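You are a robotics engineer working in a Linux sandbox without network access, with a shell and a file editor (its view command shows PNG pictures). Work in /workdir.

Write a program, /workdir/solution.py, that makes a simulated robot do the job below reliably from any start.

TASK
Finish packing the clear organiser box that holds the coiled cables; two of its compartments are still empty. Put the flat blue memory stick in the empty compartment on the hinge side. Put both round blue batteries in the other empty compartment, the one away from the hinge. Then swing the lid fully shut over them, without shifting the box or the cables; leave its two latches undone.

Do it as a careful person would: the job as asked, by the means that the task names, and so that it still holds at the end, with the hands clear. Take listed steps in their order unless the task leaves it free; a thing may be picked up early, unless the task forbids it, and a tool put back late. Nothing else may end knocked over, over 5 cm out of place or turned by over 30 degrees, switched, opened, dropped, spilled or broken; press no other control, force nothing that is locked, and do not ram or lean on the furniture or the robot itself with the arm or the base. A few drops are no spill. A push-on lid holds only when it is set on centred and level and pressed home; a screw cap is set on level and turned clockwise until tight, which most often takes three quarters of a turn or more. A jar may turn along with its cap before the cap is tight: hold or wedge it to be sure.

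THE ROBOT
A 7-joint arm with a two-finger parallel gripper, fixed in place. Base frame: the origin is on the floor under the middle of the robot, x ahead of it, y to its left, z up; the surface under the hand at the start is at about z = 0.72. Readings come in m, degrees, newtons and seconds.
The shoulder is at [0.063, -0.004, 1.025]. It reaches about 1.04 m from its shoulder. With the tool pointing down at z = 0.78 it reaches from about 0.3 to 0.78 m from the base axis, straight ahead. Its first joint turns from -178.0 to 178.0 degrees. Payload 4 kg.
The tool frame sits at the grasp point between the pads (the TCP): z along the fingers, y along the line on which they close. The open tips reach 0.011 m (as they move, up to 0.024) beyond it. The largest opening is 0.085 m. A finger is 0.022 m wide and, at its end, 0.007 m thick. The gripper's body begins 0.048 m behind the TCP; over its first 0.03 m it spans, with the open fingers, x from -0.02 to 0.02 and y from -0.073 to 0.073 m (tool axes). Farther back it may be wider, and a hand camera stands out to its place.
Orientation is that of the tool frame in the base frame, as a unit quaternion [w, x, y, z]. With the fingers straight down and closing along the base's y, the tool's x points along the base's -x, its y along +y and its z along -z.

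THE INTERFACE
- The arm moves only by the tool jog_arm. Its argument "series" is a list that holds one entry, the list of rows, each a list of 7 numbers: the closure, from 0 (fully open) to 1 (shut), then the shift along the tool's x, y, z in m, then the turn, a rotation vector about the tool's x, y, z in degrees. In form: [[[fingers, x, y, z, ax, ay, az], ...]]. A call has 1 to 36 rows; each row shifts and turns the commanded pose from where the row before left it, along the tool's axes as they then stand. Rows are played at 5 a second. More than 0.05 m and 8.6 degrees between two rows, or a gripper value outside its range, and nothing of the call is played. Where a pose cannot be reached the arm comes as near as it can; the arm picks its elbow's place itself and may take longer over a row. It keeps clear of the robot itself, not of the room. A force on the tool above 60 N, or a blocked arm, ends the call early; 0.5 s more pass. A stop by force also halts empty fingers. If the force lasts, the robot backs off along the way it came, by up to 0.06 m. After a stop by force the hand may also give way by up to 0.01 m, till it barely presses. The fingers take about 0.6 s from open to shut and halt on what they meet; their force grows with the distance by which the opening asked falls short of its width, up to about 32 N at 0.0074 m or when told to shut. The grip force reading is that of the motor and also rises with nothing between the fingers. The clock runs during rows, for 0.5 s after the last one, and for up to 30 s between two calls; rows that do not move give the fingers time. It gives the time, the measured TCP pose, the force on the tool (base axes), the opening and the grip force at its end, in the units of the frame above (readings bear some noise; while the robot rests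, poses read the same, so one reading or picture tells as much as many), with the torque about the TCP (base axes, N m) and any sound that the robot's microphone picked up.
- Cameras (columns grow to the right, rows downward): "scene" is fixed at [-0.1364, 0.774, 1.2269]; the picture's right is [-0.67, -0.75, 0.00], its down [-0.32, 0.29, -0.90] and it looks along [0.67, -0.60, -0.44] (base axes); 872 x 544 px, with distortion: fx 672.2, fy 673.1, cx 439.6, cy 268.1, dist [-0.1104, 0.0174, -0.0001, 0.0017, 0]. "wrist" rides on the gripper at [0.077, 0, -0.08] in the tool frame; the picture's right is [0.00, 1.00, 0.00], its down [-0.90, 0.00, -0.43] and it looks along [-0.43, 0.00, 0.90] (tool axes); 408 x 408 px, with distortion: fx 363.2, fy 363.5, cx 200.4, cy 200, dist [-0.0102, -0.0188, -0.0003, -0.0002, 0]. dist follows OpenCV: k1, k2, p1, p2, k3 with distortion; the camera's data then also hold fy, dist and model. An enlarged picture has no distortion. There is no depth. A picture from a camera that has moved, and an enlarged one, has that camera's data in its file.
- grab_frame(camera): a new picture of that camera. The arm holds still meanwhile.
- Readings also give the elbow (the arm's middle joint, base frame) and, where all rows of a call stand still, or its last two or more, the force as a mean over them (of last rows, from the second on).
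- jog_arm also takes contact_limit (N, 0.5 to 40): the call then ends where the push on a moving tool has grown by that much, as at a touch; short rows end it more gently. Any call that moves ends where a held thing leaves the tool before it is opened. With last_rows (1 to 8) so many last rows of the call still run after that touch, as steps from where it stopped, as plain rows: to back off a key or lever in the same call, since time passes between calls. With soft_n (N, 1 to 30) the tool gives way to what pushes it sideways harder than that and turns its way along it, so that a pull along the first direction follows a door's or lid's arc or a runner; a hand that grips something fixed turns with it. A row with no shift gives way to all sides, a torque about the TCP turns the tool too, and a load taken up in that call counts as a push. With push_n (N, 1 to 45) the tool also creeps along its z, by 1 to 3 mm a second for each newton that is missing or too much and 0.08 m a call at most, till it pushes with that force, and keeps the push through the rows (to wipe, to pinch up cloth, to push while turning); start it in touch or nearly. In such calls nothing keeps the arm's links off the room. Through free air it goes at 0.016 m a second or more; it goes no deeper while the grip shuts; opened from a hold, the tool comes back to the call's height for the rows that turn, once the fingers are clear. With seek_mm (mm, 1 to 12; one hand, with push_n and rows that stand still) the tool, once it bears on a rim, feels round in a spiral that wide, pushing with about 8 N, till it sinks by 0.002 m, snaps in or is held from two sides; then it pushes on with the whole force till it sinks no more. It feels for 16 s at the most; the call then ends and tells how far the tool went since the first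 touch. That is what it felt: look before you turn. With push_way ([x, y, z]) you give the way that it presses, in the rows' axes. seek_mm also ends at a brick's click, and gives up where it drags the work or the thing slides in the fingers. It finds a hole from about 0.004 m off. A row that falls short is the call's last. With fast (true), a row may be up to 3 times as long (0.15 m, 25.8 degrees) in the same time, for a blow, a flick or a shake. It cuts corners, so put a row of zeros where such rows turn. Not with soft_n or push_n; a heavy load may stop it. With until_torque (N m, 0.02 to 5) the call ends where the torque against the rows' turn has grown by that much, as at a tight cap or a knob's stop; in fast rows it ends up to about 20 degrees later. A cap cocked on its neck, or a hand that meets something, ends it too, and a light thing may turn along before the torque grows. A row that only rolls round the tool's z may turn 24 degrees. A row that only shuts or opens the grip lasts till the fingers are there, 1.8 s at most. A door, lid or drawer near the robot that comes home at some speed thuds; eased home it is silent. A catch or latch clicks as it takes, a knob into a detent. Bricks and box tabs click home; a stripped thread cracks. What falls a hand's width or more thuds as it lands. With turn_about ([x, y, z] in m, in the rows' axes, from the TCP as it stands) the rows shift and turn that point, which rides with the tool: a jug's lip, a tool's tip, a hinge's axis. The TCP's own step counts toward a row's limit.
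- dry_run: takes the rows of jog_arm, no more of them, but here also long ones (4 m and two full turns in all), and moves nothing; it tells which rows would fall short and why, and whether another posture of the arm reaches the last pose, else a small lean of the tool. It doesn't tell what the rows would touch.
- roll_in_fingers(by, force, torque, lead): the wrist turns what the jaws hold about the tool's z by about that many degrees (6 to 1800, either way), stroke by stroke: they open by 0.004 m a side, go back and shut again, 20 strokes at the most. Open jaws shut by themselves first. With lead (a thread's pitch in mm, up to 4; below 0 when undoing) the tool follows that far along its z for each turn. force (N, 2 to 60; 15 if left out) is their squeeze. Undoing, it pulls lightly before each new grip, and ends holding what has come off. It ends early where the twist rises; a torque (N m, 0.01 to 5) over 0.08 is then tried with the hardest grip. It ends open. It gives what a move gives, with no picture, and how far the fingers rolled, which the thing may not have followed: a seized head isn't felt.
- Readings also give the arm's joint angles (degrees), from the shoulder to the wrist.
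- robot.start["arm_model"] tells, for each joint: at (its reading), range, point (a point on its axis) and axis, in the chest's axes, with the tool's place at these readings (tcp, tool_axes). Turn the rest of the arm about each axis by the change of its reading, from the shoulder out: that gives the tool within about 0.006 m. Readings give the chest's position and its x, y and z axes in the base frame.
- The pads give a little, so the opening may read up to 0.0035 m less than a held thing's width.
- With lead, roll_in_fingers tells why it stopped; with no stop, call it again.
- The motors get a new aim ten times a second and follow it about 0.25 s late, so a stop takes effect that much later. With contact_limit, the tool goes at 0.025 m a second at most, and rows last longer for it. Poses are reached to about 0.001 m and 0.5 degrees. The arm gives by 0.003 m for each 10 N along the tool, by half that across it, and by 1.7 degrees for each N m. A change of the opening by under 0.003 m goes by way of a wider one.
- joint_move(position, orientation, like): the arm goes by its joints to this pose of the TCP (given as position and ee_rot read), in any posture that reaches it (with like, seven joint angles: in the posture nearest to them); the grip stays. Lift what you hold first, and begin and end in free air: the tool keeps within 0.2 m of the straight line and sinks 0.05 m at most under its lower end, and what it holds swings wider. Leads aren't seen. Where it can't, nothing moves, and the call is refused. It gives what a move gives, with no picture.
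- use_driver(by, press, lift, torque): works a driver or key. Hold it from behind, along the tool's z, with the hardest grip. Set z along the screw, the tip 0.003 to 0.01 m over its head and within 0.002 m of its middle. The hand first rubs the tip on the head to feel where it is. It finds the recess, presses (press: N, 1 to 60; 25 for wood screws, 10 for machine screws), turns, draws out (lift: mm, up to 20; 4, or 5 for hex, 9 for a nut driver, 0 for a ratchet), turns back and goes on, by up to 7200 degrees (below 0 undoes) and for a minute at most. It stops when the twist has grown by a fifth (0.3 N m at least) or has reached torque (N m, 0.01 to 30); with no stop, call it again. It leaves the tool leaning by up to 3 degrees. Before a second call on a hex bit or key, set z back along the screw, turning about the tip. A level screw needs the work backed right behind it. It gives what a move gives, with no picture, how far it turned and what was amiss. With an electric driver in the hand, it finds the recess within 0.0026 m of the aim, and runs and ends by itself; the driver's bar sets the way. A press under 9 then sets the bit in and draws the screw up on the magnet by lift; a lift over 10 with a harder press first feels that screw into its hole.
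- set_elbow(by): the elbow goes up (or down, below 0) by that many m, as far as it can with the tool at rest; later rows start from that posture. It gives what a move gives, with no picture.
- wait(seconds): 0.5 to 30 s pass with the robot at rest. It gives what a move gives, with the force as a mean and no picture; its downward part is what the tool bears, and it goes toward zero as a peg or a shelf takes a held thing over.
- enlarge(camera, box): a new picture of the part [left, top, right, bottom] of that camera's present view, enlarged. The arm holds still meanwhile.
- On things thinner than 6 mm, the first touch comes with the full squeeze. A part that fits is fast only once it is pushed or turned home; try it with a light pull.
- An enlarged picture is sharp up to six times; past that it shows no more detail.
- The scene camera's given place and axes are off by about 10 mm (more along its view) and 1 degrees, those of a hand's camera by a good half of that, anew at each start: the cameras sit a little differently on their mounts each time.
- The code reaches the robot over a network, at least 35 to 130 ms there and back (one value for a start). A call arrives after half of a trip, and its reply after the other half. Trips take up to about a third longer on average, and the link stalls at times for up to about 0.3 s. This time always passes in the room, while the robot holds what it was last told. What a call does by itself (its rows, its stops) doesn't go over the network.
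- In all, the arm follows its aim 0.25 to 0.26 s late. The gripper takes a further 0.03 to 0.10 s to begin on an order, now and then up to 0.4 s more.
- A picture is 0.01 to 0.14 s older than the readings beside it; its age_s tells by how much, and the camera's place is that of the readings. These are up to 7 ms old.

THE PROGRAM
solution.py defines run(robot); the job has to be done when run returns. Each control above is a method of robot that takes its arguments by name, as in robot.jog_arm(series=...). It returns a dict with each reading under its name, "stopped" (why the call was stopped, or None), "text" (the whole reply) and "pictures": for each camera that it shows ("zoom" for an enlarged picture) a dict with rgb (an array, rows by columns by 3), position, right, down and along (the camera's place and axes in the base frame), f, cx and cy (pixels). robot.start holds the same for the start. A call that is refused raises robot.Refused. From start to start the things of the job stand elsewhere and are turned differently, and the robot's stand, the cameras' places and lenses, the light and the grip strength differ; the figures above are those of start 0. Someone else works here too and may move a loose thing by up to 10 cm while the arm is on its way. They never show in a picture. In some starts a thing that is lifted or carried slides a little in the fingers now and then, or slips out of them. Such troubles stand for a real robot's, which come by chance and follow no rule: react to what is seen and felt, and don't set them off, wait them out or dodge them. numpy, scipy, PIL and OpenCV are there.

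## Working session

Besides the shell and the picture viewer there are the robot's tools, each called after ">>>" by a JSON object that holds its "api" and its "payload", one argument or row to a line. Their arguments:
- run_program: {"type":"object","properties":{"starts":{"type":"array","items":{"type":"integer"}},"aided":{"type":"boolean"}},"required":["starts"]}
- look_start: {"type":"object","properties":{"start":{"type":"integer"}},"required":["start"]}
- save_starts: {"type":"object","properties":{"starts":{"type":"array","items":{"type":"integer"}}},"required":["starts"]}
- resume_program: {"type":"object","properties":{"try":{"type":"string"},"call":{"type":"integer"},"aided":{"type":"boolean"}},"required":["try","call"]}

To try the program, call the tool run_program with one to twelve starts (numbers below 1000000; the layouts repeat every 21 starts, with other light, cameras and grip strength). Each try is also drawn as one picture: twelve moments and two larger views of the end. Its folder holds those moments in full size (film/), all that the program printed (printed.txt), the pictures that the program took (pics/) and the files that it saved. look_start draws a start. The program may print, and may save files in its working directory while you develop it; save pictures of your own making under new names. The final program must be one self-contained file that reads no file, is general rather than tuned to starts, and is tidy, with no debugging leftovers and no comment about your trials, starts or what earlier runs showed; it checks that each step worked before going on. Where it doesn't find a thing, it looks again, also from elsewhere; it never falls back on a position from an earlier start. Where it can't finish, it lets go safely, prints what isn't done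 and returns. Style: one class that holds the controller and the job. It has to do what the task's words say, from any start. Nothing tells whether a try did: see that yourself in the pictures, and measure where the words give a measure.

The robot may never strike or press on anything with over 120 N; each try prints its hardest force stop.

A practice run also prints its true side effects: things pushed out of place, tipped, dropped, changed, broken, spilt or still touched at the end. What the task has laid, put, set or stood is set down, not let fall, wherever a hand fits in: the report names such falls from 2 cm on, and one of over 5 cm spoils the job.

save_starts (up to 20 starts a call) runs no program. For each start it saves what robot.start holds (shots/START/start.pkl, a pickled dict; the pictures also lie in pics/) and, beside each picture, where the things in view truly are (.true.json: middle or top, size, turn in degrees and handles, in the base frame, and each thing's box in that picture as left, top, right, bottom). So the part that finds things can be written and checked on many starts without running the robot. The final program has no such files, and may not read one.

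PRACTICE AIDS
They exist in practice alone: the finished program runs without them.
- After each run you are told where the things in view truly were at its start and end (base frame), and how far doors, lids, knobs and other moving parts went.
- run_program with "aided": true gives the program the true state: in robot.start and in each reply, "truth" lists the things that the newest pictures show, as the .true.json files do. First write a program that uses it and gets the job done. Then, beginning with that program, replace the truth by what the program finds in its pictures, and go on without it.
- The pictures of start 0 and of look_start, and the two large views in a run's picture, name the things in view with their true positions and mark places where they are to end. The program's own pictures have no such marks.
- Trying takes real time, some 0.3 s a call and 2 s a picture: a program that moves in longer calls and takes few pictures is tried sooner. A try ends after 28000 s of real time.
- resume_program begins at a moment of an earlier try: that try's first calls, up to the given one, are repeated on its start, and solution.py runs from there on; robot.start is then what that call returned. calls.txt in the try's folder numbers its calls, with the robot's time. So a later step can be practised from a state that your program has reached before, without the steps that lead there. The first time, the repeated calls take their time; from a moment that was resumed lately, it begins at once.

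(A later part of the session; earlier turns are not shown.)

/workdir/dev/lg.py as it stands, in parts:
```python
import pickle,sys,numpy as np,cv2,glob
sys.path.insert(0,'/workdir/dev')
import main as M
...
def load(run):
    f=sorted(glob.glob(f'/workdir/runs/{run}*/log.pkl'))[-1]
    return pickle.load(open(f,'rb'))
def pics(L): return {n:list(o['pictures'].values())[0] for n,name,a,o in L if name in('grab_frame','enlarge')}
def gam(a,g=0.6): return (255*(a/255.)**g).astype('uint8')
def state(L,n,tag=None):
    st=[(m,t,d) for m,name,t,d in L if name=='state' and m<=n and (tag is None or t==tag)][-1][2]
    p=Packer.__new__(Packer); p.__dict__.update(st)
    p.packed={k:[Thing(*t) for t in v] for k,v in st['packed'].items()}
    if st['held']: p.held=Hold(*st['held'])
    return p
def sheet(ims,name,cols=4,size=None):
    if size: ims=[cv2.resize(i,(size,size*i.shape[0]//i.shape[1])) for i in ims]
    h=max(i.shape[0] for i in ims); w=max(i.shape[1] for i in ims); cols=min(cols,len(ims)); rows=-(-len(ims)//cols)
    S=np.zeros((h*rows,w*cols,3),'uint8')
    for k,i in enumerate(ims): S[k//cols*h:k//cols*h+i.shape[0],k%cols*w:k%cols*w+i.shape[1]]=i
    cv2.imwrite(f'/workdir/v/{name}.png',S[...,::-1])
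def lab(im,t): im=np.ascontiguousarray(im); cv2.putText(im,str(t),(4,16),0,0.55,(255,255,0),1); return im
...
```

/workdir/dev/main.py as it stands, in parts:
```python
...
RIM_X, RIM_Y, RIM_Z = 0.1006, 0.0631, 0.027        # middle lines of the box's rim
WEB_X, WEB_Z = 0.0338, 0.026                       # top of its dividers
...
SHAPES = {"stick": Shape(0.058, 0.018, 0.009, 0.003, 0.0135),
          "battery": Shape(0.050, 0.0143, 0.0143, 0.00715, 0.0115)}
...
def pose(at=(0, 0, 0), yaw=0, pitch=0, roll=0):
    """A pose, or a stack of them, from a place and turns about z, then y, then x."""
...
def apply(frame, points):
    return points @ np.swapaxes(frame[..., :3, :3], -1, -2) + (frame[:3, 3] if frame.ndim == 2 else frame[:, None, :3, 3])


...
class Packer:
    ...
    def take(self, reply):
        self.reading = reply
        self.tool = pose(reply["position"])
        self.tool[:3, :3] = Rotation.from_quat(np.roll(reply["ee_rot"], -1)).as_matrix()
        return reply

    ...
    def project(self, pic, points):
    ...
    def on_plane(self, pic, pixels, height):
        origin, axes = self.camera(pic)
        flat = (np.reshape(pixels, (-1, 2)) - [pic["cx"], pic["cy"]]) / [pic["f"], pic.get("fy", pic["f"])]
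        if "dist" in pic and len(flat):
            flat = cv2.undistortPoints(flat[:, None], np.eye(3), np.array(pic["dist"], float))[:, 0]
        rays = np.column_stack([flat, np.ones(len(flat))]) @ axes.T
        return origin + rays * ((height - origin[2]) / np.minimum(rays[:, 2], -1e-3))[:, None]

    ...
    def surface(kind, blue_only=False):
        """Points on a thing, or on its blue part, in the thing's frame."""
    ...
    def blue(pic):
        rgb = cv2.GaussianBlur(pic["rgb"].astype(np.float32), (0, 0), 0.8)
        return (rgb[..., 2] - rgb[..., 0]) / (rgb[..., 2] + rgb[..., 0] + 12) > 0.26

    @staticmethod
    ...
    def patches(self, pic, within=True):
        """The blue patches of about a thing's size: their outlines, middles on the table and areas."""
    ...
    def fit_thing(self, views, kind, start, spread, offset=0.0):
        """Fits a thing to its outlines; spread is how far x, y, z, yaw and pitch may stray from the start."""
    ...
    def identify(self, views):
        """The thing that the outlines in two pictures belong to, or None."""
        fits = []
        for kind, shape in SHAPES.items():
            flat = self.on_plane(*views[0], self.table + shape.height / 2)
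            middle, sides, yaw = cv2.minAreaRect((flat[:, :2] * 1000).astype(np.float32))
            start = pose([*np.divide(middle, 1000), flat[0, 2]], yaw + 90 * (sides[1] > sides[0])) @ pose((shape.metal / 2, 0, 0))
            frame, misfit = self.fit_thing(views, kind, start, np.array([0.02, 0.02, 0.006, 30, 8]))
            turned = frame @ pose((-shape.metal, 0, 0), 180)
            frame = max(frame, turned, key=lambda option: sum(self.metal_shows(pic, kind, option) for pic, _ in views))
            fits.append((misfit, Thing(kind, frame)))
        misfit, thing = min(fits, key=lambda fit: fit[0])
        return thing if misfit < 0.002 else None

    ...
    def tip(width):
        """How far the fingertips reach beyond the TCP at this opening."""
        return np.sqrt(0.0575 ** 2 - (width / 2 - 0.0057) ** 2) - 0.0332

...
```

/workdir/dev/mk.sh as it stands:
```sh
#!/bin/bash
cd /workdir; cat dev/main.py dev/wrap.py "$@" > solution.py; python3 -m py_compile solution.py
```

View /workdir/v/s.png

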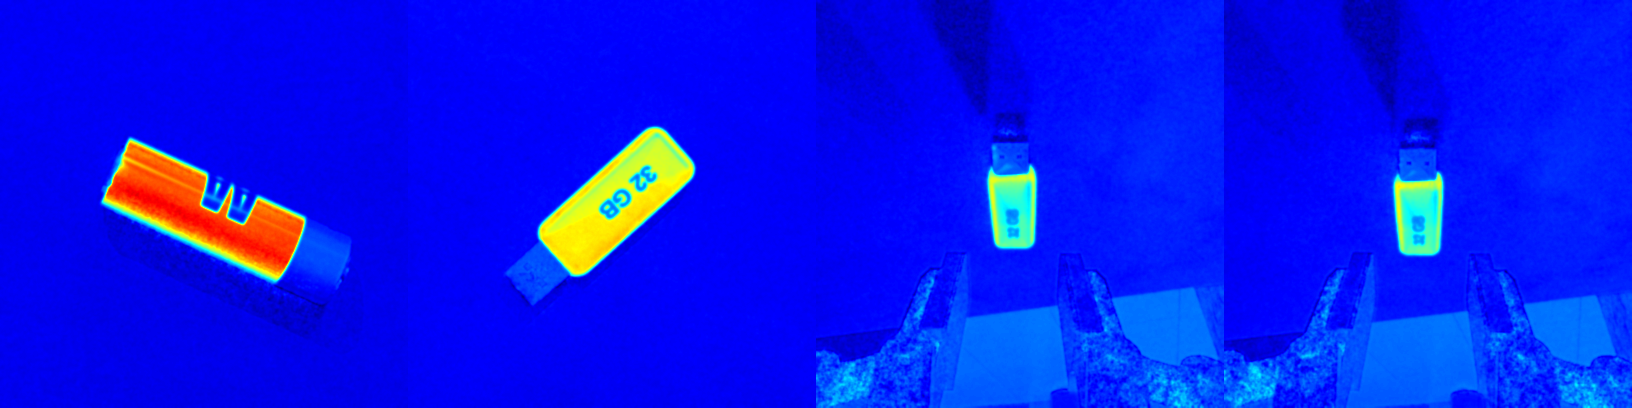

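```bash
cd /workdir; python3 - <<'E'
import sys; sys.path.insert(0,'dev')
import data, numpy as np, cv2
from lg import sheet,lab
ims=[]
def bl(p,s=.8):
    rgb=cv2.GaussianBlur(p['rgb'].astype('f4'),(0,0),s)
    return (rgb[...,2]-rgb[...,0])/(rgb[...,2]+rgb[...,0]+12),rgb
for i in range(11):
    L,T,c,yaw=data.load(i)
    B=[l['pic'] for l in L if l['tag']=='box']
    w=np.median([np.median(bl(p)[0]) for p in B])
    wh=np.median([np.median(bl(p)[0][bl(p)[1].mean(2)>np.percentile(bl(p)[1].mean(2),98)]) for p in B])
    mx=max(np.percentile(bl(p)[0],99.9) for p in B[:1])
    O=[l['pic'] for l in L if l['tag']=='objz']
    print(i,'wood %.2f white %.2f'%(w,wh),'mx %.2f'%mx,[ (round(float(np.median(bl(p)[0])),2), np.percentile(bl(p)[0][bl(p)[0]>w+.2],[25,50]).round(2).tolist()) for p in O[::2] if (bl(p)[0]>w+.2).sum()>50], np.median(B[0]['rgb'],(0,1)))
    p=[l['pic'] for l in L if l['tag']=='survey'][1]
    b=bl(p)[0]; im=(255*(p['rgb']/255.)**.6).astype('u1'); im[b>w+.2]=(255,255,0); im[b>w+.26]=(255,0,0); im[b>w+.34]=(0,0,255); ims.append(lab(im,i))
sheet(ims,'s',4)
E
```

```text
0 wood -0.04 white 0.01 mx 0.40 [(-0.08, [0.34, 0.38]), (-0.05, [0.42, 0.55])] [78. 72. 67.]
1 wood -0.12 white -0.02 mx -0.01 [(-0.16, [0.28, 0.33]), (-0.17, [0.44, 0.49])] [56. 48. 39.]
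2 wood -0.01 white 0.07 mx 0.09 [(-0.01, [0.4, 0.44]), (-0.07, [0.49, 0.55])] [61. 59. 53.]
3 wood -0.16 white -0.09 mx -0.07 [(-0.17, [0.26, 0.31]), (-0.18, [0.38, 0.43])] [72. 58. 47.]
4 wood -0.11 white -0.04 mx -0.02 [(-0.16, [0.3, 0.33]), (-0.14, [0.4, 0.49])] [65. 57. 49.]
5 wood -0.12 white -0.02 mx 0.12 [(-0.18, [0.28, 0.32]), (-0.17, [0.32, 0.5])] [67. 58. 46.]
6 wood -0.11 white -0.05 mx -0.02 [(-0.13, [0.31, 0.35]), (-0.11, [0.49, 0.54])] [61. 54. 45.]
7 wood -0.13 white -0.05 mx -0.04 [(-0.14, [0.29, 0.33]), (-0.14, [0.46, 0.52])] [70. 61. 50.]
8 wood -0.08 white -0.01 mx 0.01 [(-0.11, [0.35, 0.39]), (-0.08, [0.46, 0.54])] [61. 57. 49.]
9 wood -0.06 white 0.00 mx 0.01 [(-0.07, [0.33, 0.37]), (-0.1, [0.46, 0.54])] [63. 61. 57.]
10 wood -0.05 white 0.01 mx 0.59 [(-0.08, [0.33, 0.38]), (-0.09, [0.55, 0.58])] [58. 53. 49.]
```

View /workdir/v/s.png

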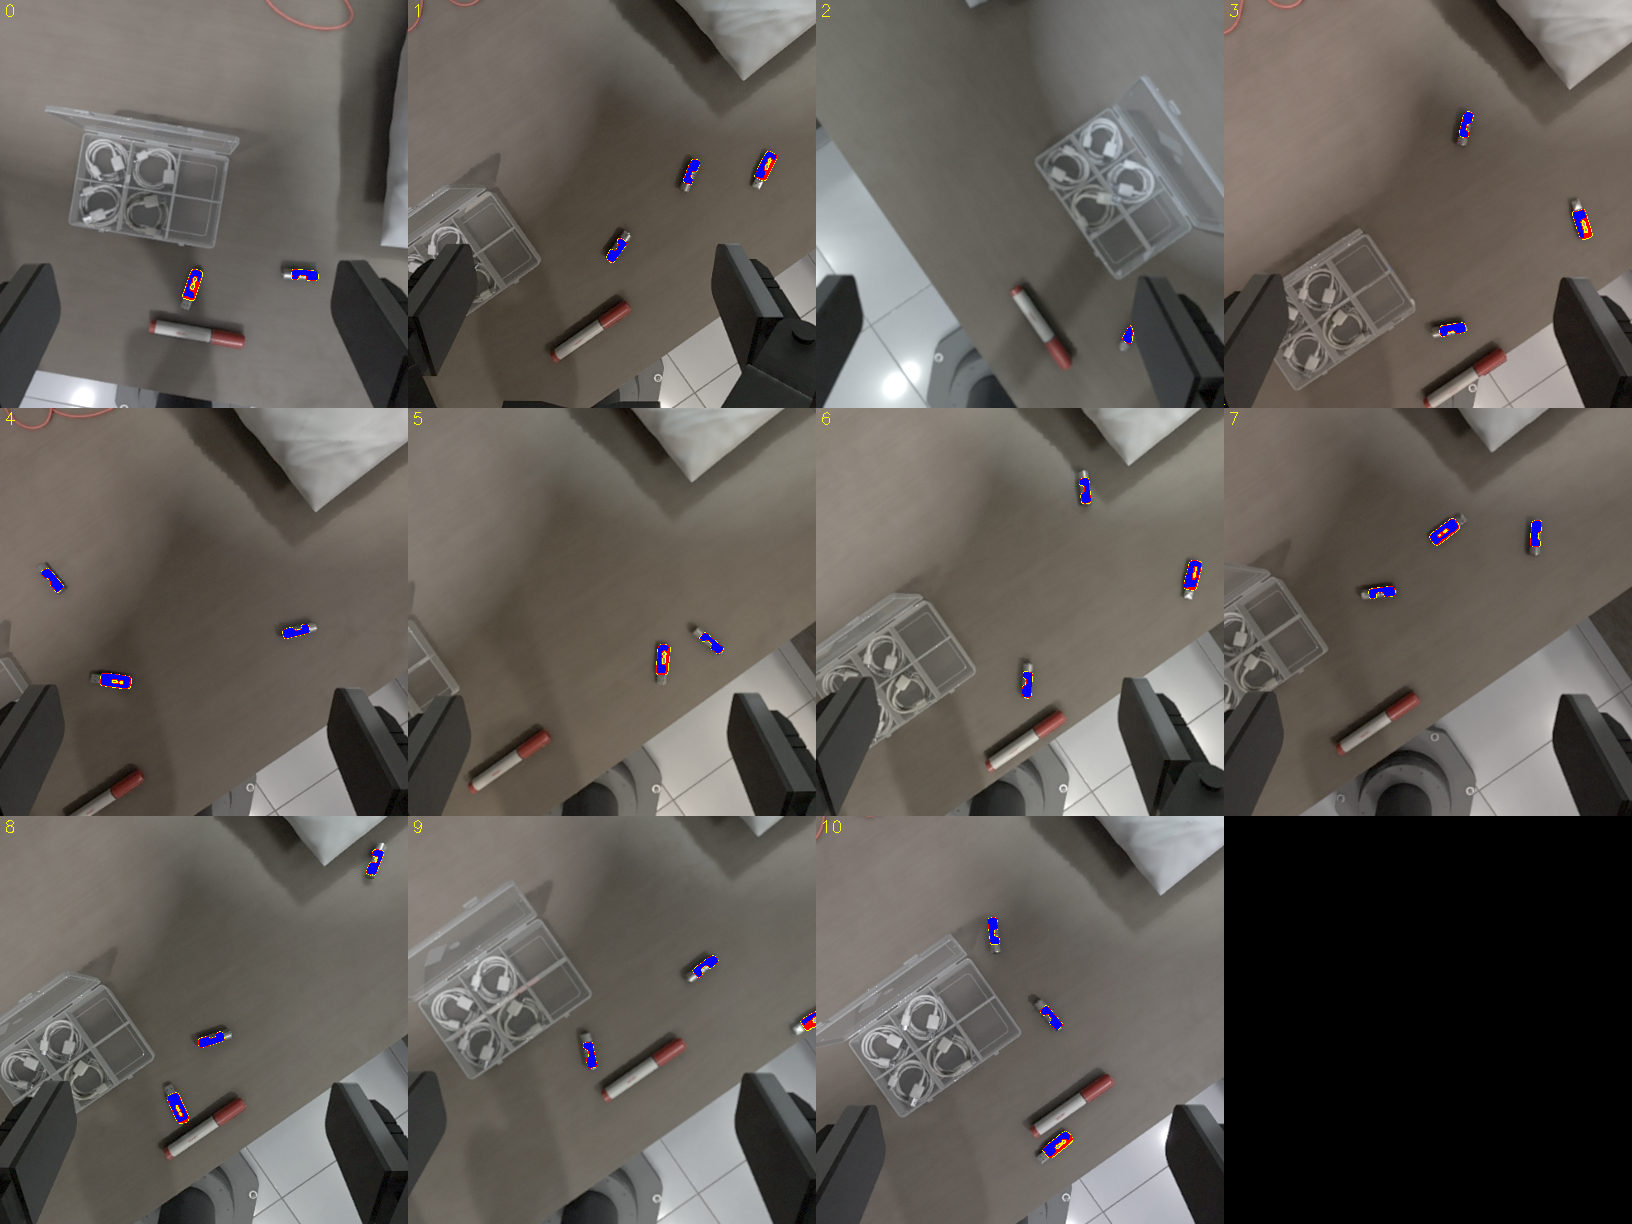

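```bash
cd /workdir; python3 - <<'E'
s=open('dev/main.py').read()
s=s.replace("""        rgb = cv2.GaussianBlur(pic["rgb"].astype(np.float32), (0, 0), 0.8)
        return (rgb[..., 2] - rgb[..., 0]) / (rgb[..., 2] + rgb[..., 0] + 12) > 0.26
""","""        \"\"\"Where the picture is clearly bluer than the table.\"\"\"
        red, _, blue = cv2.split(cv2.GaussianBlur(pic["rgb"].astype(np.float32), (0, 0), 0.8))
        red = red * np.percentile((blue + 1) / (red + 1), 30)
        return (blue - red) / (blue + red + 12) > (0.3 if pic.get("fixed") else 0.2)
""")
s=s.replace("""            frame, misfit = self.fit_thing(views, kind, start, np.array([0.02, 0.02, 0.006, 30, 8]))
""","""            frame, misfit = self.fit_thing(views, kind, start, np.array([0.02, 0.02, 0.0003, 30, 0.3]))
            if misfit > 0.0012:
                propped, rest = self.fit_thing(views, kind, start, np.array([0.02, 0.02, 0.01, 30, 6]))
                if rest < 0.6 * misfit and propped[2, 3] > start[2, 3] + 0.005:
                    frame, misfit = propped, rest + 0.0003
""")
open('dev/main.py','w').write(s)
E
python3 - <<'E'
import sys; sys.path.insert(0,'/workdir/dev')
from lg import *
L=load('010');P=pics(L);p=state(L,16)
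for a,b in ((21,24),(29,32),(45,48),(61,64)):
    views=[(P[n],p.patches(P[n])[0][0]) for n in (a,b)]
    for kind,shape in SHAPES.items():
        flat = p.on_plane(*views[0], p.table + shape.height / 2)
        middle, sides, yaw = cv2.minAreaRect((flat[:, :2] * 1000).astype(np.float32))
        start = pose([*np.divide(middle, 1000), flat[0, 2]], yaw + 90 * (sides[1] > sides[0])) @ pose((shape.metal / 2, 0, 0))
        for sp in ([0.02, 0.02, 0.0003, 30, 0.3],[0.02, 0.02, 0.01, 30, 6]):
            f,m=p.fit_thing(views,kind,start,np.array(sp)); print(kind,(f[:3,3]*1e3).round(1),Rotation.from_matrix(f[:3,:3]).as_euler('ZYX',True).round(1),round(m*1e3,2), np.round(sides,1))
    t=p.identify(views); print('=>',t.kind,t.pose[:3,3].round(4))
ims=[]
for n in (2,20,21,29,38,54,6,8):
    im=gam(P[n]['rgb']); im[p.blue(dict(P[n],fixed=n==2))]=(255,0,0); ims.append(im)
sheet(ims,'s',4,408)
E
cd /workdir; dev/mk.sh
```

```text
stick [319.  309.8 724.1] [160.4  -0.    0. ] 2.6 [14.3 39.5]
stick [320.8 309.2 729.2] [158.6 -36.8   0. ] 1.29 [14.3 39.5]
battery [320.  309.8 726.9] [155.8  -0.    0. ] 0.53 [14.2 39.2]
battery [320.1 309.8 726.1] [155.8   0.4   0. ] 0.53 [14.2 39.2]
=> battery [0.32   0.3098 0.7269]
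stick [567.3 332.9 724.3] [73.3 -0.   0. ] 0.27 [45.2 18.4]
stick [567.3 332.9 724.1] [73.3 -0.6  0. ] 0.27 [45.2 18.4]
battery [566.7 331.8 737.1] [74.3  0.   0. ] 1.87 [44.8 18.3]
battery [566.6 331.7 739.4] [74.5 -2.2  0. ] 1.86 [44.8 18.3]
=> stick [0.5673 0.3329 0.7243]
stick [567.9 332.3 724.5] [73.3  0.   0. ] 0.24 [45.3 18.5]
stick [567.9 332.3 725.1] [73.4  0.4  0. ] 0.23 [45.3 18.5]
battery [567.7 331.2 738.1] [73.8  0.   0. ] 1.78 [44.9 18.3]
battery [567.7 331.2 740. ] [74.   0.1  0. ] 1.78 [44.9 18.3]
=> stick [0.5679 0.3323 0.7245]
stick [568.1 332.3 724.6] [73.3  0.   0. ] 0.2 [45.2 18.5]
stick [568.1 332.3 725.3] [73.3 -0.   0. ] 0.19 [45.2 18.5]
battery [567.8 331.2 738.5] [73.6  0.   0. ] 1.75 [44.9 18.3]
battery [567.8 331.2 740.5] [73.8 -0.2 -0. ] 1.74 [44.9 18.3]
=> stick [0.5681 0.3323 0.7246]
```

View /workdir/v/s.png

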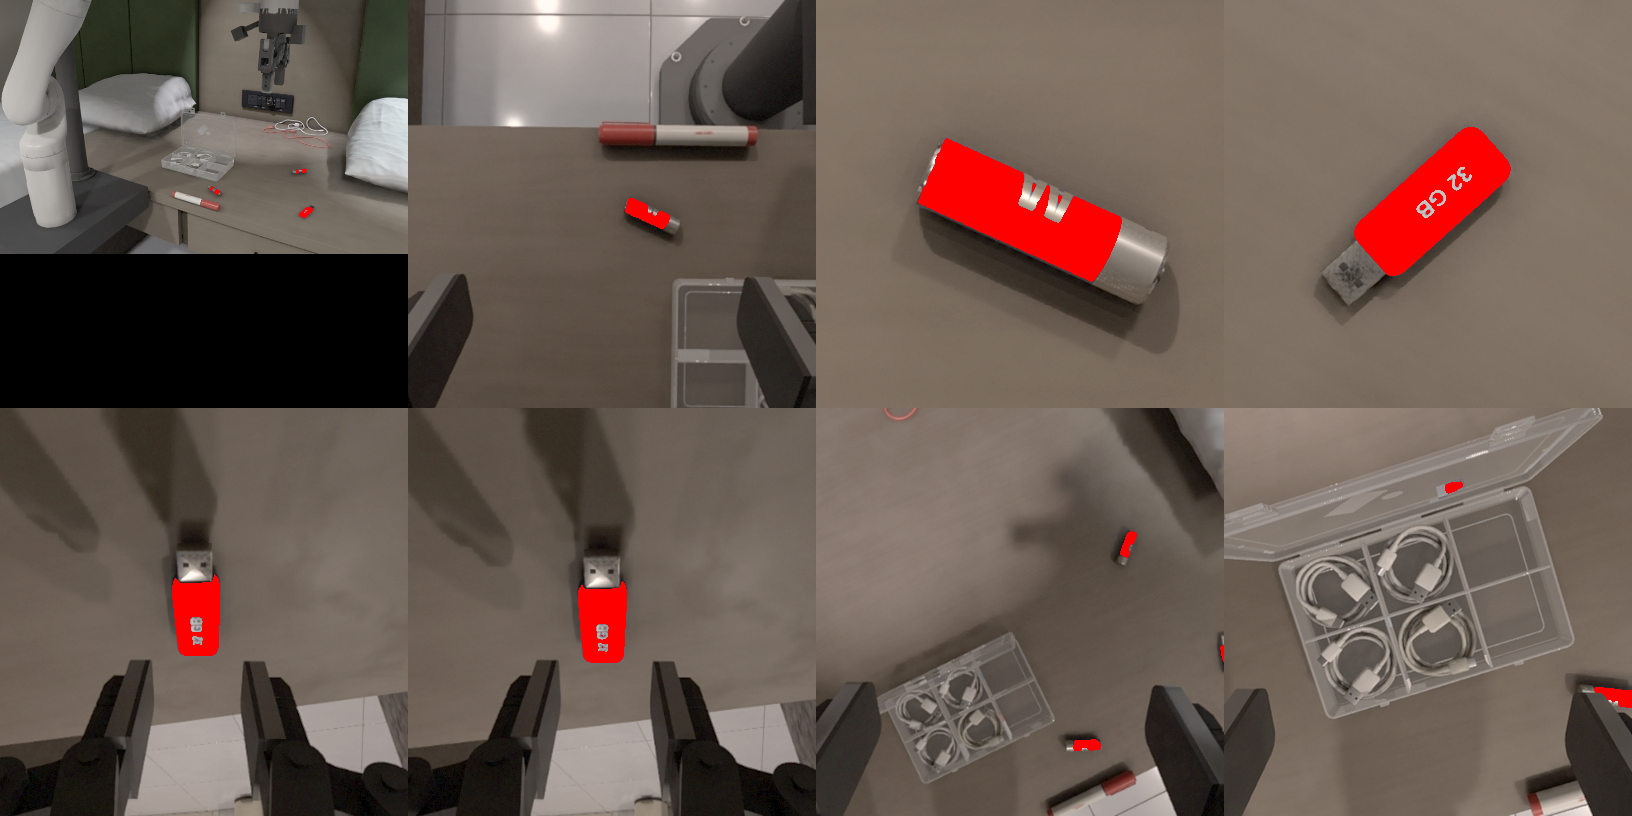

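>>> {"api": "run_program", "payload": {
  "starts": [3],
  "aided": true
}}

```text
start 3: the program ran to its end; ended at 378 s after 221 calls; force stops 0; side effects: none; picture: runs/011_start3/film.png
truly, at the start (base frame, m): usb stick middle [0.567, 0.332, 0.724], turned 74.0 degrees; organiser box back right compartment top [0.267, 0.459, 0.722], turned 0.0 degrees; aa battery middle [0.32, 0.309, 0.727], turned -24.0 degrees; organiser box front right compartment top [0.267, 0.396, 0.722], turned 0.0 degrees; aa battery middle [0.501, 0.534, 0.727], turned 43.0 degrees; organiser box lid middle [0.2, 0.497, 0.813], turned to 87.7 degrees (shut 0.0, open 200.0); marker pen middle [0.3, 0.237, 0.729], turned 0.0 degrees; coiled ivory cable small plug middle [0.21, 0.371, 0.734], turned -92.0 degrees; coiled ivory cable wide plug middle [0.206, 0.414, 0.734], turned -71.0 degrees; coiled ivory cable middle [0.198, 0.395, 0.727]; back middle coiled white cable wide plug middle [0.206, 0.445, 0.735], turned 132.0 degrees; clear organiser box middle [0.2, 0.425, 0.733], turned 0.0 degrees
truly, at the end (base frame, m): usb stick middle [0.268, 0.457, 0.727], turned -49.0 degrees; organiser box back right compartment top [0.269, 0.461, 0.722], turned 1.0 degrees; aa battery middle [0.32, 0.309, 0.727], turned -24.0 degrees; organiser box front right compartment top [0.269, 0.398, 0.722], turned 1.0 degrees; aa battery middle [0.501, 0.534, 0.727], turned 43.0 degrees; organiser box lid middle [0.201, 0.499, 0.813], turned to 88.0 degrees (shut 0.0, open 200.0); marker pen middle [0.3, 0.237, 0.729], turned 0.0 degrees; coiled ivory cable small plug middle [0.213, 0.373, 0.734], turned -91.0 degrees; coiled ivory cable wide plug middle [0.208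, 0.416, 0.734], turned -70.0 degrees; coiled ivory cable middle [0.2, 0.396, 0.727]; clear organiser box middle [0.202, 0.427, 0.733], turned 1.0 degrees; back middle coiled white cable wide plug middle [0.208, 0.447, 0.735], turned 132.0 degrees; front left coiled white cable wide plug middle [0.135, 0.381, 0.734], turned 122.0 degrees; back middle coiled white cable middle [0.204, 0.463, 0.727]; back middle coiled white cable small plug middle [0.182, 0.472, 0.738], turned 132.0 degrees; front left coiled white cable middle [0.137, 0.399, 0.727]
truly, parts that move: organiser box lid turns from 0 (shut) to 200 (open) degrees: 87.7 at the start, 87.7 to 88 on the way, 88 at the end; right organiser box latch turns from 0 (shut) to 110 (open) degrees: 88 at the start, 88 to 88 on the way, 88 at the end; left organiser box latch turns from 0 (shut) to 110 (open) degrees: 88 at the start, 88 to 88 on the way, 88 at the end; right bench drawer slides from 0 (shut) to 360 (open) mm: 0 at the start, 0 to 0 on the way, 0 at the end
Stopped: the battery could not be packed. Not done: packing the first battery, packing the second battery, shutting the lid.
```

```bash
cd /workdir; cut -c1-220 runs/011_start3/dbg.txt | head -100
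```

```text
[16] lid [ 0.53 88.  ]
[16] lid [ 0.14 56.  ]
[16] measure_box True ([200.6, 427.3, 720.0], [-0.4, 0.0, 0.0], 88.0, 0.0668, [3.2, 0.9, 0.8, 11.2, -9.4, -5.2])
[24]   fit 2 stick [-1.2, 0.7, -0.3] [4.2, -0.0] misfit 2.6
[24]   fit 2 stick [-3.1, 0.5, 4.8] [2.6, -36.6] misfit 1.3
[24]   fit 2 battery [-0.9, 0.3, -0.2] [-0.2, -0.0] misfit 0.5
[24] inspect [321.5, 299.8] ('battery', [320.1, 309.8, 727.0], [155.9, -0.0, 0.0])
[32]   fit 2 stick [-0.3, -0.1, 0.0] [0.1, -0.0] misfit 0.3
[32]   fit 2 battery [-0.7, 0.4, 10.5] [1.3, 0.0] misfit 1.9
[32]   fit 2 battery [-0.9, 0.5, 12.9] [1.5, -3.2] misfit 1.9
[32] inspect [562.0, 322.3] ('stick', [567.3, 332.8, 724.5], [73.3, -0.0, -0.0])
[32] grasp [1.9, 0.0, 22.1] [0.0, 22.0, 180.0] 31.0 n 25 t 2.1
[37]   lower False [0.9, 0.1, 0.6] 0.0304
[38]   fit 1 stick [-2.9, -1.7, -1.2] [-0.6, -2.2] misfit 0.4
[43]   lower False [-0.5, -0.3, -0.5] 0.0304
[45]   lower True [0.7, 0.7, 2.1] 0.0304
[48]   fit 1 stick [1.4, -2.1, 1.1] [0.3, 0.5] misfit 0.6
[49] PICK True 0.0179 [38.2, 71.0, -3.2, 34.7, 14.8, 92.9, 31.8] t 83.3
[49] release 0.27 ([66.1, 31.4, 7.7], [-48.3, 4.5, 3.8]) tool [-46.9, 28.0, -175.8] gaps [4.3, 9.3, 4.2]
[52]   fit 1 stick [-2.0, 2.1, -2.5] [-0.5, 0.7] misfit 0.7
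[54]   fit 1 stick [-2.4, 2.0, -2.4] [-0.5, 0.8] misfit 0.7
[56]   fit 1 stick [-2.1, 2.1, -2.5] [-0.5, 0.8] misfit 0.7
[56] refresh True [-2.3, 0.6, -0.9] -0.1
[56] release 0.12 ([67.6, 31.4, 7.2], [-49.0, 3.0, 1.5]) tool [-48.2, 25.7, -178.3] gaps [4.3, 10.6, 4.0]
[61]   lower False [0.2, 0.0, -0.1] 0.0179
[63]   lower False [-0.1, -0.8, 1.5] 0.0179
[65] PLACE True [47.2, 44.0, -4.2, 105.3, -43.8, 32.6, -61.4]
[74] refresh False [0.0, 0.0, 0.0] -0.0
[84] lid [ 0.54 88.  ]
[84] lid [ 0.1 74. ]
[84] measure_box True ([202.7, 429.1, 719.7], [0.4, 0.0, 0.0], 88.0, 0.0668, [2.5, 0.8, 1.1, 11.1, -7.2, -7.0])
[90] refresh True [-0.3, 0.5, -0.6] -0.0
[90]   fit 2 stick [0.1, 0.3, 1.4] [-0.2, 0.0] misfit 0.3
[90]   fit 2 battery [-1.4, 0.6, 13.9] [-1.4, -0.0] misfit 1.7
[90]   fit 2 battery [-1.6, 0.7, 15.7] [-1.6, -0.8] misfit 1.7
[90] STOCK {'stick': [([66.3, 27.1, 6.5], [-49.6, -0.0, 0.0])], 'battery': []}
[98]   fit 2 stick [-1.1, 0.4, -12.2] [2.8, -0.1] misfit 2.3
[98]   fit 2 stick [-3.1, 0.1, 4.5] [1.3, -36.6] misfit 1.3
[98]   fit 2 battery [-0.9, 0.2, -0.1] [-0.0, -0.0] misfit 0.5
[98] inspect [325.4, 306.5] ('battery', [319.8, 309.8, 726.7], [156.2, -0.0, 0.0])
[98] grasp [0.0, 0.0, 17.1] [0.0, 0.0, 180.0] 27.3 n 39 t 5.3
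[104]   lower False [0.4, 0.3, -0.4] 0.0274
[105]   fit 1 battery [-5.6, -0.3, -2.2] [-0.1, -8.0] misfit 0.5
[105] PICK False 0.0274 [32.1, 40.6, -25.7, 113.8, 32.0, 32.4, 76.4] t 179.9
[115]   fit 2 stick [-0.4, -0.0, -0.0] [0.3, -0.0] misfit 2.6
[115]   fit 2 stick [-3.1, -0.1, 4.2] [0.8, -36.8] misfit 1.4
[115]   fit 2 battery [-0.8, 0.0, -0.2] [-0.1, -0.0] misfit 0.5
[115] inspect [324.1, 307.6] ('battery', [321.0, 309.6, 726.6], [156.0, -0.0, 0.0])
[115] grasp [0.0, 0.0, 17.1] [180.0, -0.0, 180.0] 27.3 n 39 t 4.9
[120]   lower False [-0.5, 0.3, 0.0] 0.0273
[121]   fit 1 battery [7.4, 1.0, -7.9] [-0.1, 0.5] misfit 0.5
[121] PICK False 0.0273 [50.4, 37.3, 1.0, 114.2, -1.3, 28.6, -72.5] t 206.8
[131]   fit 2 stick [-0.7, 0.0, -0.0] [0.1, -0.0] misfit 2.6
[131]   fit 2 stick [-1.0, 0.1, -13.7] [0.2, -0.8] misfit 2.4
[131]   fit 2 battery [-0.8, 0.1, -0.3] [-0.4, -0.0] misfit 0.6
[131] inspect [324.7, 307.1] ('battery', [319.9, 309.4, 726.6], [155.8, -0.0, 0.0])
[131] grasp [0.0, 0.0, 17.1] [-0.0, 0.0, 180.0] 27.3 n 39 t 4.4
[136]   lower False [-0.2, -0.5, 0.5] 0.0278
[137]   fit 1 battery [-6.0, -0.5, -2.7] [0.3, -7.6] misfit 0.5
[137] PICK False 0.0278 [30.9, 40.8, -27.0, 113.8, 32.6, 32.9, 75.5] t 237.1
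[147]   fit 2 stick [-0.8, 0.1, -0.0] [-0.3, -0.0] misfit 2.6
[147]   fit 2 stick [-3.4, 0.1, 5.2] [0.5, -37.5] misfit 1.4
[147]   fit 2 battery [-1.0, 0.2, -0.1] [-0.5, -0.0] misfit 0.6
[147] inspect [324.4, 307.3] ('battery', [320.9, 309.6, 726.8], [155.7, -0.0, 0.0])
[147] grasp [0.0, 0.0, 17.1] [180.0, -0.0, 180.0] 27.3 n 39 t 3.9
[152]   lower False [-1.5, -0.3, -0.8] 0.0269
[153]   fit 1 battery [6.9, 0.9, -8.5] [0.2, 0.5] misfit 0.5
[153] PICK False 0.0269 [50.2, 37.3, 0.6, 114.5, -0.6, 28.2, -73.5] t 263.1
[163]   fit 2 stick [-0.7, 0.2, -0.0] [-0.2, -0.0] misfit 2.6
[163]   fit 2 stick [-1.1, 0.3, -14.2] [-0.1, -1.0] misfit 2.3
[163]   fit 2 battery [-0.7, 0.4, -0.3] [-0.5, -0.0] misfit 0.6
[163] inspect [324.7, 307.6] ('battery', [319.8, 309.5, 726.5], [155.6, -0.0, 0.0])
[163] grasp [0.0, 0.0, 17.1] [180.0, -0.0, 180.0] 27.3 n 40 t 4.7
[168]   lower False [-0.5, -0.6, 0.9] 0.0277
[169]   fit 1 battery [5.9, 0.5, -7.8] [0.1, 0.5] misfit 0.5
[169] PICK False 0.0277 [47.7, 37.1, -3.2, 114.7, 4.5, 28.0, -78.4] t 286.6
[179]   fit 2 stick [-0.7, 0.1, -0.0] [0.1, -0.0] misfit 2.6
[179]   fit 2 stick [-3.1, 0.1, 4.8] [0.9, -37.7] misfit 1.3
[179]   fit 2 battery [-0.8, 0.2, -0.2] [-0.1, -0.0] misfit 0.5
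[179] inspect [324.6, 307.5] ('battery', [319.8, 309.4, 726.6], [156.0, -0.0, 0.0])
[179] grasp [0.0, 0.0, 17.1] [0.0, 0.0, 180.0] 27.3 n 39 t 6.0
[184]   lower False [1.5, 1.0, -0.8] 0.0277
[185]   fit 1 battery [-6.1, -0.4, -3.0] [0.1, -7.1] misfit 0.5
[185] PICK False 0.0277 [26.4, 43.3, -34.2, 113.1, 40.7, 36.2, 68.2] t 318.6
[195]   fit 2 stick [-0.6, 0.2, -0.0] [0.4, -0.0] misfit 2.6
[195]   fit 2 stick [-3.2, 0.1, 4.4] [0.1, -37.2] misfit 1.3
[195]   fit 2 battery [-0.9, 0.3, -0.1] [-0.3, -0.0] misfit 0.5
[195] inspect [324.2, 307.3] ('battery', [320.8, 309.7, 726.7], [155.7, -0.0, 0.0])
[195] grasp [0.0, -0.0, 17.1] [0.0, 0.0, 180.0] 27.3 n 39 t 5.9
[200]   lower False [-0.0, -0.4, -1.0] 0.0279
[201]   fit 1 battery [-5.5, 0.0, -3.8] [0.4, -6.1] misfit 0.6
[201] PICK False 0.0279 [26.4, 43.2, -34.2, 113.3, 40.7, 36.0, 68.4] t 342.9
[211]   fit 2 stick [-0.6, 0.1, -0.0] [0.1, -0.0] misfit 2.6
[211]   fit 2 stick [-1.0, 0.3, -13.7] [0.2, -1.9] misfit 2.3
[211]   fit 2 battery [-0.9, 0.1, -0.1] [-0.2, -0.0] misfit 0.5
[211] inspect [324.5, 307.5] ('battery', [320.8, 309.6, 726.7], [155.9, -0.0, 0.0])
[211] grasp [0.0, 0.0, 17.1] [180.0, -0.0, 180.0] 27.3 n 39 t 3.9
[216]   lower False [-0.0, -0.1, 0.4] 0.0271
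[217]   fit 1 battery [6.7, 0.7, -7.6] [-0.1, 0.6] misfit 0.5
[217] PICK False 0.0271 [47.1, 37.4, -3.6, 114.1, 4.4, 28.7, -77.9] t 372.2
```

```bash
cd /workdir; cat >> dev/lg.py <<'E'
E
cat > dev/ov.py <<'E'
import sys; sys.path.insert(0,'/workdir/dev')
from lg import *
def toolat(L,n):
    o=[o for m,name,a,o in L if name!='state' and m<=n and 'position' in o][-1]
    p=Packer.__new__(Packer); p.take(o); return p.tool,o['grip_width']
def draw(p,pic,tool,w,S=2,thing=None,box=True,g=0.5):
    im=cv2.resize(gam(pic['rgb'],g),None,fx=S,fy=S,interpolation=cv2.INTER_CUBIC)
    def line(P,c,closed=False):
        uv=(p.project(pic,P)+.5)*S-.5
        cv2.polylines(im,[np.round(uv*16).astype('int32')],closed,c,1,cv2.LINE_AA,4)
    t=p.tip(w)
    for s in (-1,1):
        line(apply(tool,np.array([(.011,s*w/2,t),(.011,s*(w/2+.0065),t),(.011,s*(w/2+.0065),t-.0375),(.011,s*w/2,t-.0375)])),(255,255,0),True)
        line(apply(tool,np.array([(.011,s*w/2,t),(-.011,s*w/2,t),(-.011,s*w/2,t-.0375)])),(255,255,0))
    if box:
        for y in (-RIM_Y,0,RIM_Y): line(apply(p.box,np.linspace((-RIM_X,y,RIM_Z),(RIM_X,y,RIM_Z),20)),(255,0,0))
        for x in (-RIM_X,-WEB_X,WEB_X,RIM_X): line(apply(p.box,np.linspace((x,-RIM_Y,RIM_Z),(x,RIM_Y,RIM_Z),20)),(255,0,0))
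    if thing is not None:
        for ring in p.surface(thing[0]).reshape(-1,16,3): line(apply(thing[1],ring),(0,255,0),True)
    return im
E
python3 - <<'E'
import sys; sys.path.insert(0,'/workdir/dev')
from ov import *
L=load('011');P=pics(L);p=state(L,49)
ims=[]
for n in (38,48,56,105):
    t,w=toolat(L,n); ims.append(lab(draw(p,P[n],t,w,thing=('stick',t@p.held.pose) if n in(48,56) else None),n))
sheet(ims,'s',2)
for n,name,a,o in L:
    if name=='jog_arm' and 49<n<68: print(n,np.round(np.array(o['position'])*1e3,1),o['wrist_force'],o['stopped'])
E
```

```text
50 [268.8 454.4 788.7] [0.3, -0.4, 0.0] None
51 [268.8 454.5 788.5] [0.6, 0.8, -0.6] None
53 [269.2 435.  793.4] [0.8, 0.7, 0.2] None
55 [288.5 435.2 808.5] [-0.3, -0.4, 0.3] None
57 [268.8 454.5 791.3] [0.4, -0.5, -0.4] None
58 [269.8 453.6 781.5] [0.2, -0.1, 0.3] None
59 [268.  455.4 773.5] [-0.6, -0.1, -0.8] None
60 [268.7 454.3 764.2] [-0.5, 0.8, -1.0] None
61 [269.  454.6 754.6] [0.3, -0.3, -0.1] None
62 [269.  455.  751.2] [-0.1, -0.5, 0.6] None
63 [268.7 453.8 750.2] [0.8, 0.7, 1.6] None
64 [268.9 453.6 749. ] [-0.4, 0.9, 0.4] None
65 [269.  453.6 779.2] [-0.7, 1.1, 0.7] None
66 [268.4 453.7 809.5] [0.5, -0.2, -0.5] None
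67 [270.  454.2 935.1] [0.5, 0.3, 0.3] None
```

View /workdir/v/s.png

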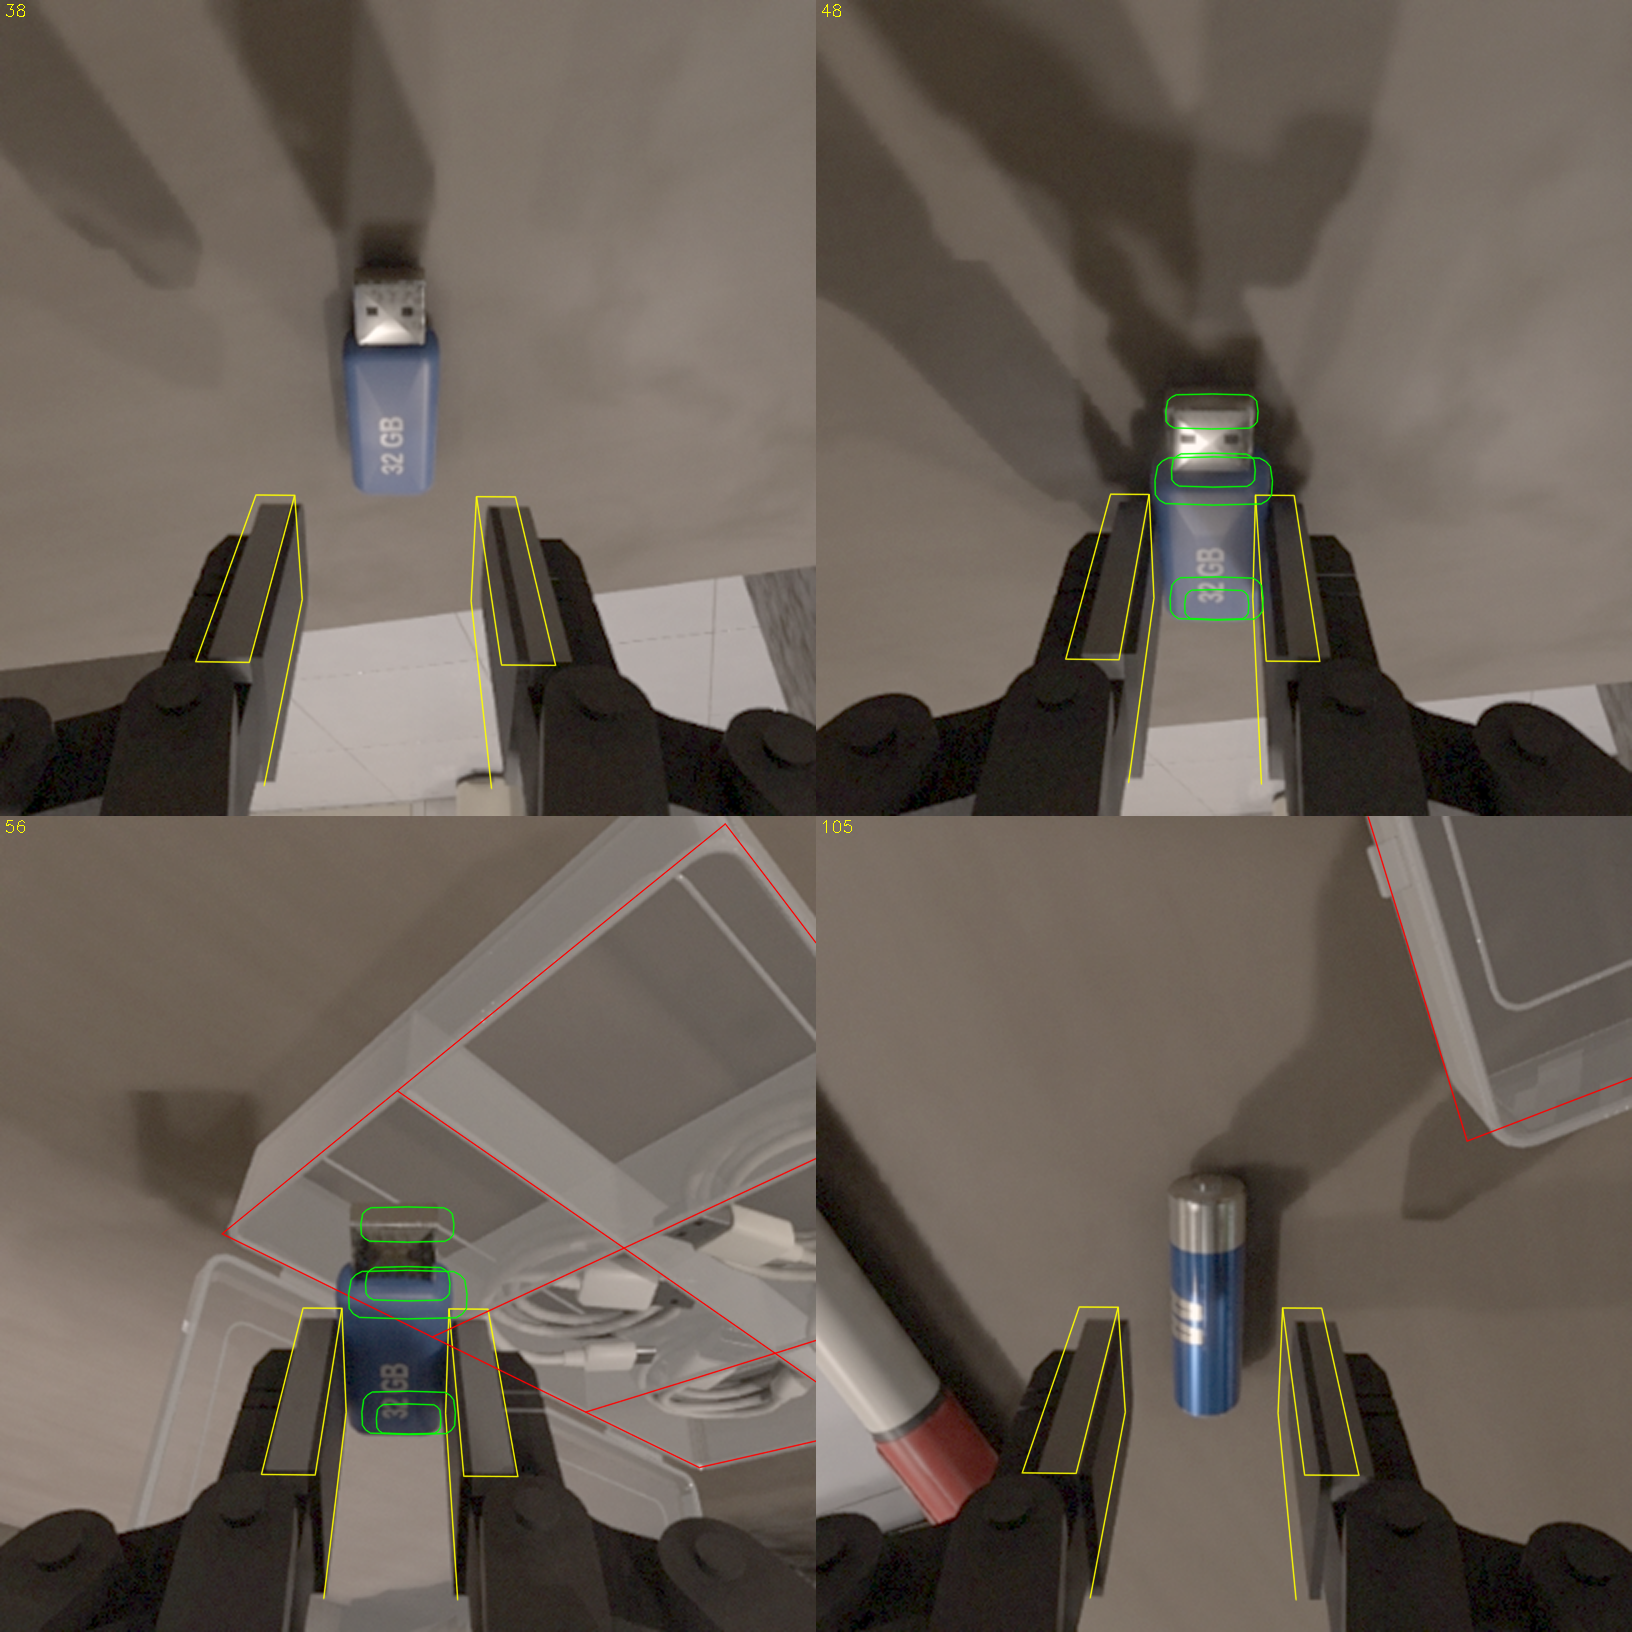

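```bash
cd /workdir; python3 - <<'E'
import sys; sys.path.insert(0,'/workdir/dev')
from ov import *
L=load('011');P=pics(L)
for n,pic in P.items():
    if n==2 or n>140: continue
    t,w=toolat(L,n); R=t[:3,:3]
    A=R.T@np.column_stack([pic['right'],pic['down'],pic['along']])
    print(n,((pic['position']-t[:3,3])@R*1e3).round(1),(Rotation.from_matrix(A).as_euler('XYZ',True)).round(2) if 'dist' in pic else 'zoom',round(pic.get('age_s',0),2))
for n,name,a,o in L:
    if n in (55,56) : print(o['text'],list(o.keys()))
E
```

```text
4 [ 77.7   0.  -79.8] [ 1.000e-02 -2.548e+01  9.011e+01] 0.02
6 [ 78.    0.6 -79.2] [  0.13 -25.57  90.14] 0.05
8 [ 77.8   0.3 -79.6] zoom 0.04
10 [ 76.8   1.  -80.3] zoom 0.04
12 [ 76.1   0.6 -80.3] zoom 0.05
14 [ 77.9  -0.7 -80. ] zoom 0.04
16 [ 76.8  -1.  -79.9] zoom 0.04
19 [ 76.3  -0.7 -80. ] [-3.00e-02 -2.55e+01  9.00e+01] 0.03
20 [ 76.3  -0.7 -80. ] [-3.000e-02 -2.551e+01  8.999e+01] 0.03
21 [ 76.3  -0.7 -80.1] zoom 0.04
23 [ 76.7  -0.8 -80.2] [-3.000e-02 -2.554e+01  9.001e+01] 0.04
24 [ 76.7  -0.8 -80.2] zoom 0.03
27 [ 76.9  -1.  -79.9] [-8.000e-02 -2.555e+01  9.006e+01] 0.04
28 [ 77.  -1. -80.] [-8.000e-02 -2.555e+01  9.006e+01] 0.05
29 [ 77.  -1. -80.] zoom 0.03
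31 [ 77.1  -0.9 -80. ] [-3.000e-02 -2.545e+01  9.014e+01] 0.03
32 [ 77.1  -0.9 -80. ] zoom 0.05
38 [ 77.5   0.8 -80.2] [  0.13 -25.5   90.01] 0.05
48 [ 77.7   0.7 -80.3] [  0.1  -25.45  90.04] 0.04
52 [ 77.1  -1.1 -79.7] [-3.000e-02 -2.554e+01  9.007e+01] 0.03
54 [ 76.9  -0.8 -79.6] [ 7.000e-02 -2.560e+01  9.005e+01] 0.03
56 [ 77.2  -0.9 -79.6] [ 5.000e-02 -2.560e+01  9.005e+01] 0.03
70 [ 77.5  -1.  -79.6] [-6.000e-02 -2.552e+01  9.013e+01] 0.04
71 [ 77.6  -1.1 -79.5] zoom 0.05
73 [ 77.7  -0.9 -79.8] [-4.000e-02 -2.556e+01  9.014e+01] 0.04
74 [ 77.7  -0.9 -79.8] zoom 0.03
76 [ 77.6   0.4 -79.8] zoom 0.03
78 [ 77.1   1.1 -80.3] zoom 0.03
80 [ 76.1   0.2 -80.4] zoom 0.02
82 [ 78.3  -0.3 -79.5] zoom 0.03
84 [ 76.7  -0.9 -80.1] zoom 0.03
86 [ 76.8  -0.6 -79.9] [ 2.000e-02 -2.552e+01  8.997e+01] 0.05
87 [ 76.8  -0.7 -79.9] zoom 0.05
89 [ 76.8  -0.7 -80.2] [ 1.000e-02 -2.552e+01  8.997e+01] 0.04
90 [ 76.8  -0.5 -80.1] zoom 0.02
93 [ 76.2  -0.9 -80.1] [ -0.13 -25.5   89.99] 0.06
94 [ 76.1  -0.9 -80.2] [ -0.13 -25.5   89.99] 0.04
95 [ 76.1  -0.9 -80.1] zoom 0.03
97 [ 76.4  -0.9 -80.4] [-1.000e-02 -2.546e+01  9.007e+01] 0.02
98 [ 76.4  -1.  -80.4] zoom 0.05
105 [ 76.5   0.9 -80. ] [ 3.000e-02 -2.545e+01  9.010e+01] 0.05
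110 [ 76.9   1.  -80.3] [-1.000e-02 -2.547e+01  9.010e+01] 0.03
111 [ 77.    0.9 -80.2] [-1.000e-02 -2.547e+01  9.010e+01] 0.04
112 [ 77.    0.9 -80.2] zoom 0.03
114 [ 76.6   0.9 -80. ] [ 1.000e-02 -2.536e+01  9.010e+01] 0.03
115 [ 76.5   1.  -80.1] zoom 0.04
121 [ 77.4  -1.1 -80.2] [ 1.000e-02 -2.554e+01  9.008e+01] 0.03
126 [ 77.1  -0.9 -80. ] [-6.000e-02 -2.549e+01  8.997e+01] 0.03
127 [ 77.1  -0.9 -80. ] [-6.000e-02 -2.550e+01  8.997e+01] 0.03
128 [ 77.2  -0.9 -80.1] zoom 0.05
130 [ 77.1  -1.4 -80. ] [-8.000e-02 -2.550e+01  8.995e+01] 0.05
131 [ 77.1  -1.6 -79.9] zoom 0.04
137 [ 76.4   0.7 -80.2] [ 2.000e-02 -2.541e+01  9.009e+01] 0.04
clock: 95.6
position: [0.2885, 0.4352, 0.8085]
ee_rot: [-0.129, 0.885, -0.397, -0.205]
wrist_force: [-0.3, -0.4, 0.3]
ft_torque: [-0.06, 0.0, -0.03]
grip_width: 0.0179
grip_force: 29.7
joint angles: [41.2, 40.5, -6.0, 107.2, -44.6, 34.8, -56.1]
elbow: [0.2672, 0.1752, 1.3427]
joints allow a turn about the tool's z of: [140.0, -330.0]
chest position: [-0.0001, 0.0, 1.0248]
chest axes: [[1.0, 0.0, 0.0], [0.0, 1.0, 0.0], [0.0, 0.0, 1.0]] ['stopped', 'text', 'clock', 'position', 'ee_rot', 'wrist_force', 'ft_torque', 'grip_width', 'grip_force', 'joint angles', 'elbow', "joints allow a turn about the tool's z of", 'chest position', 'chest axes', 'truth', 'pictures']
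taken ['stopped', 'text', 'taken', 'truth', 'pictures']
```

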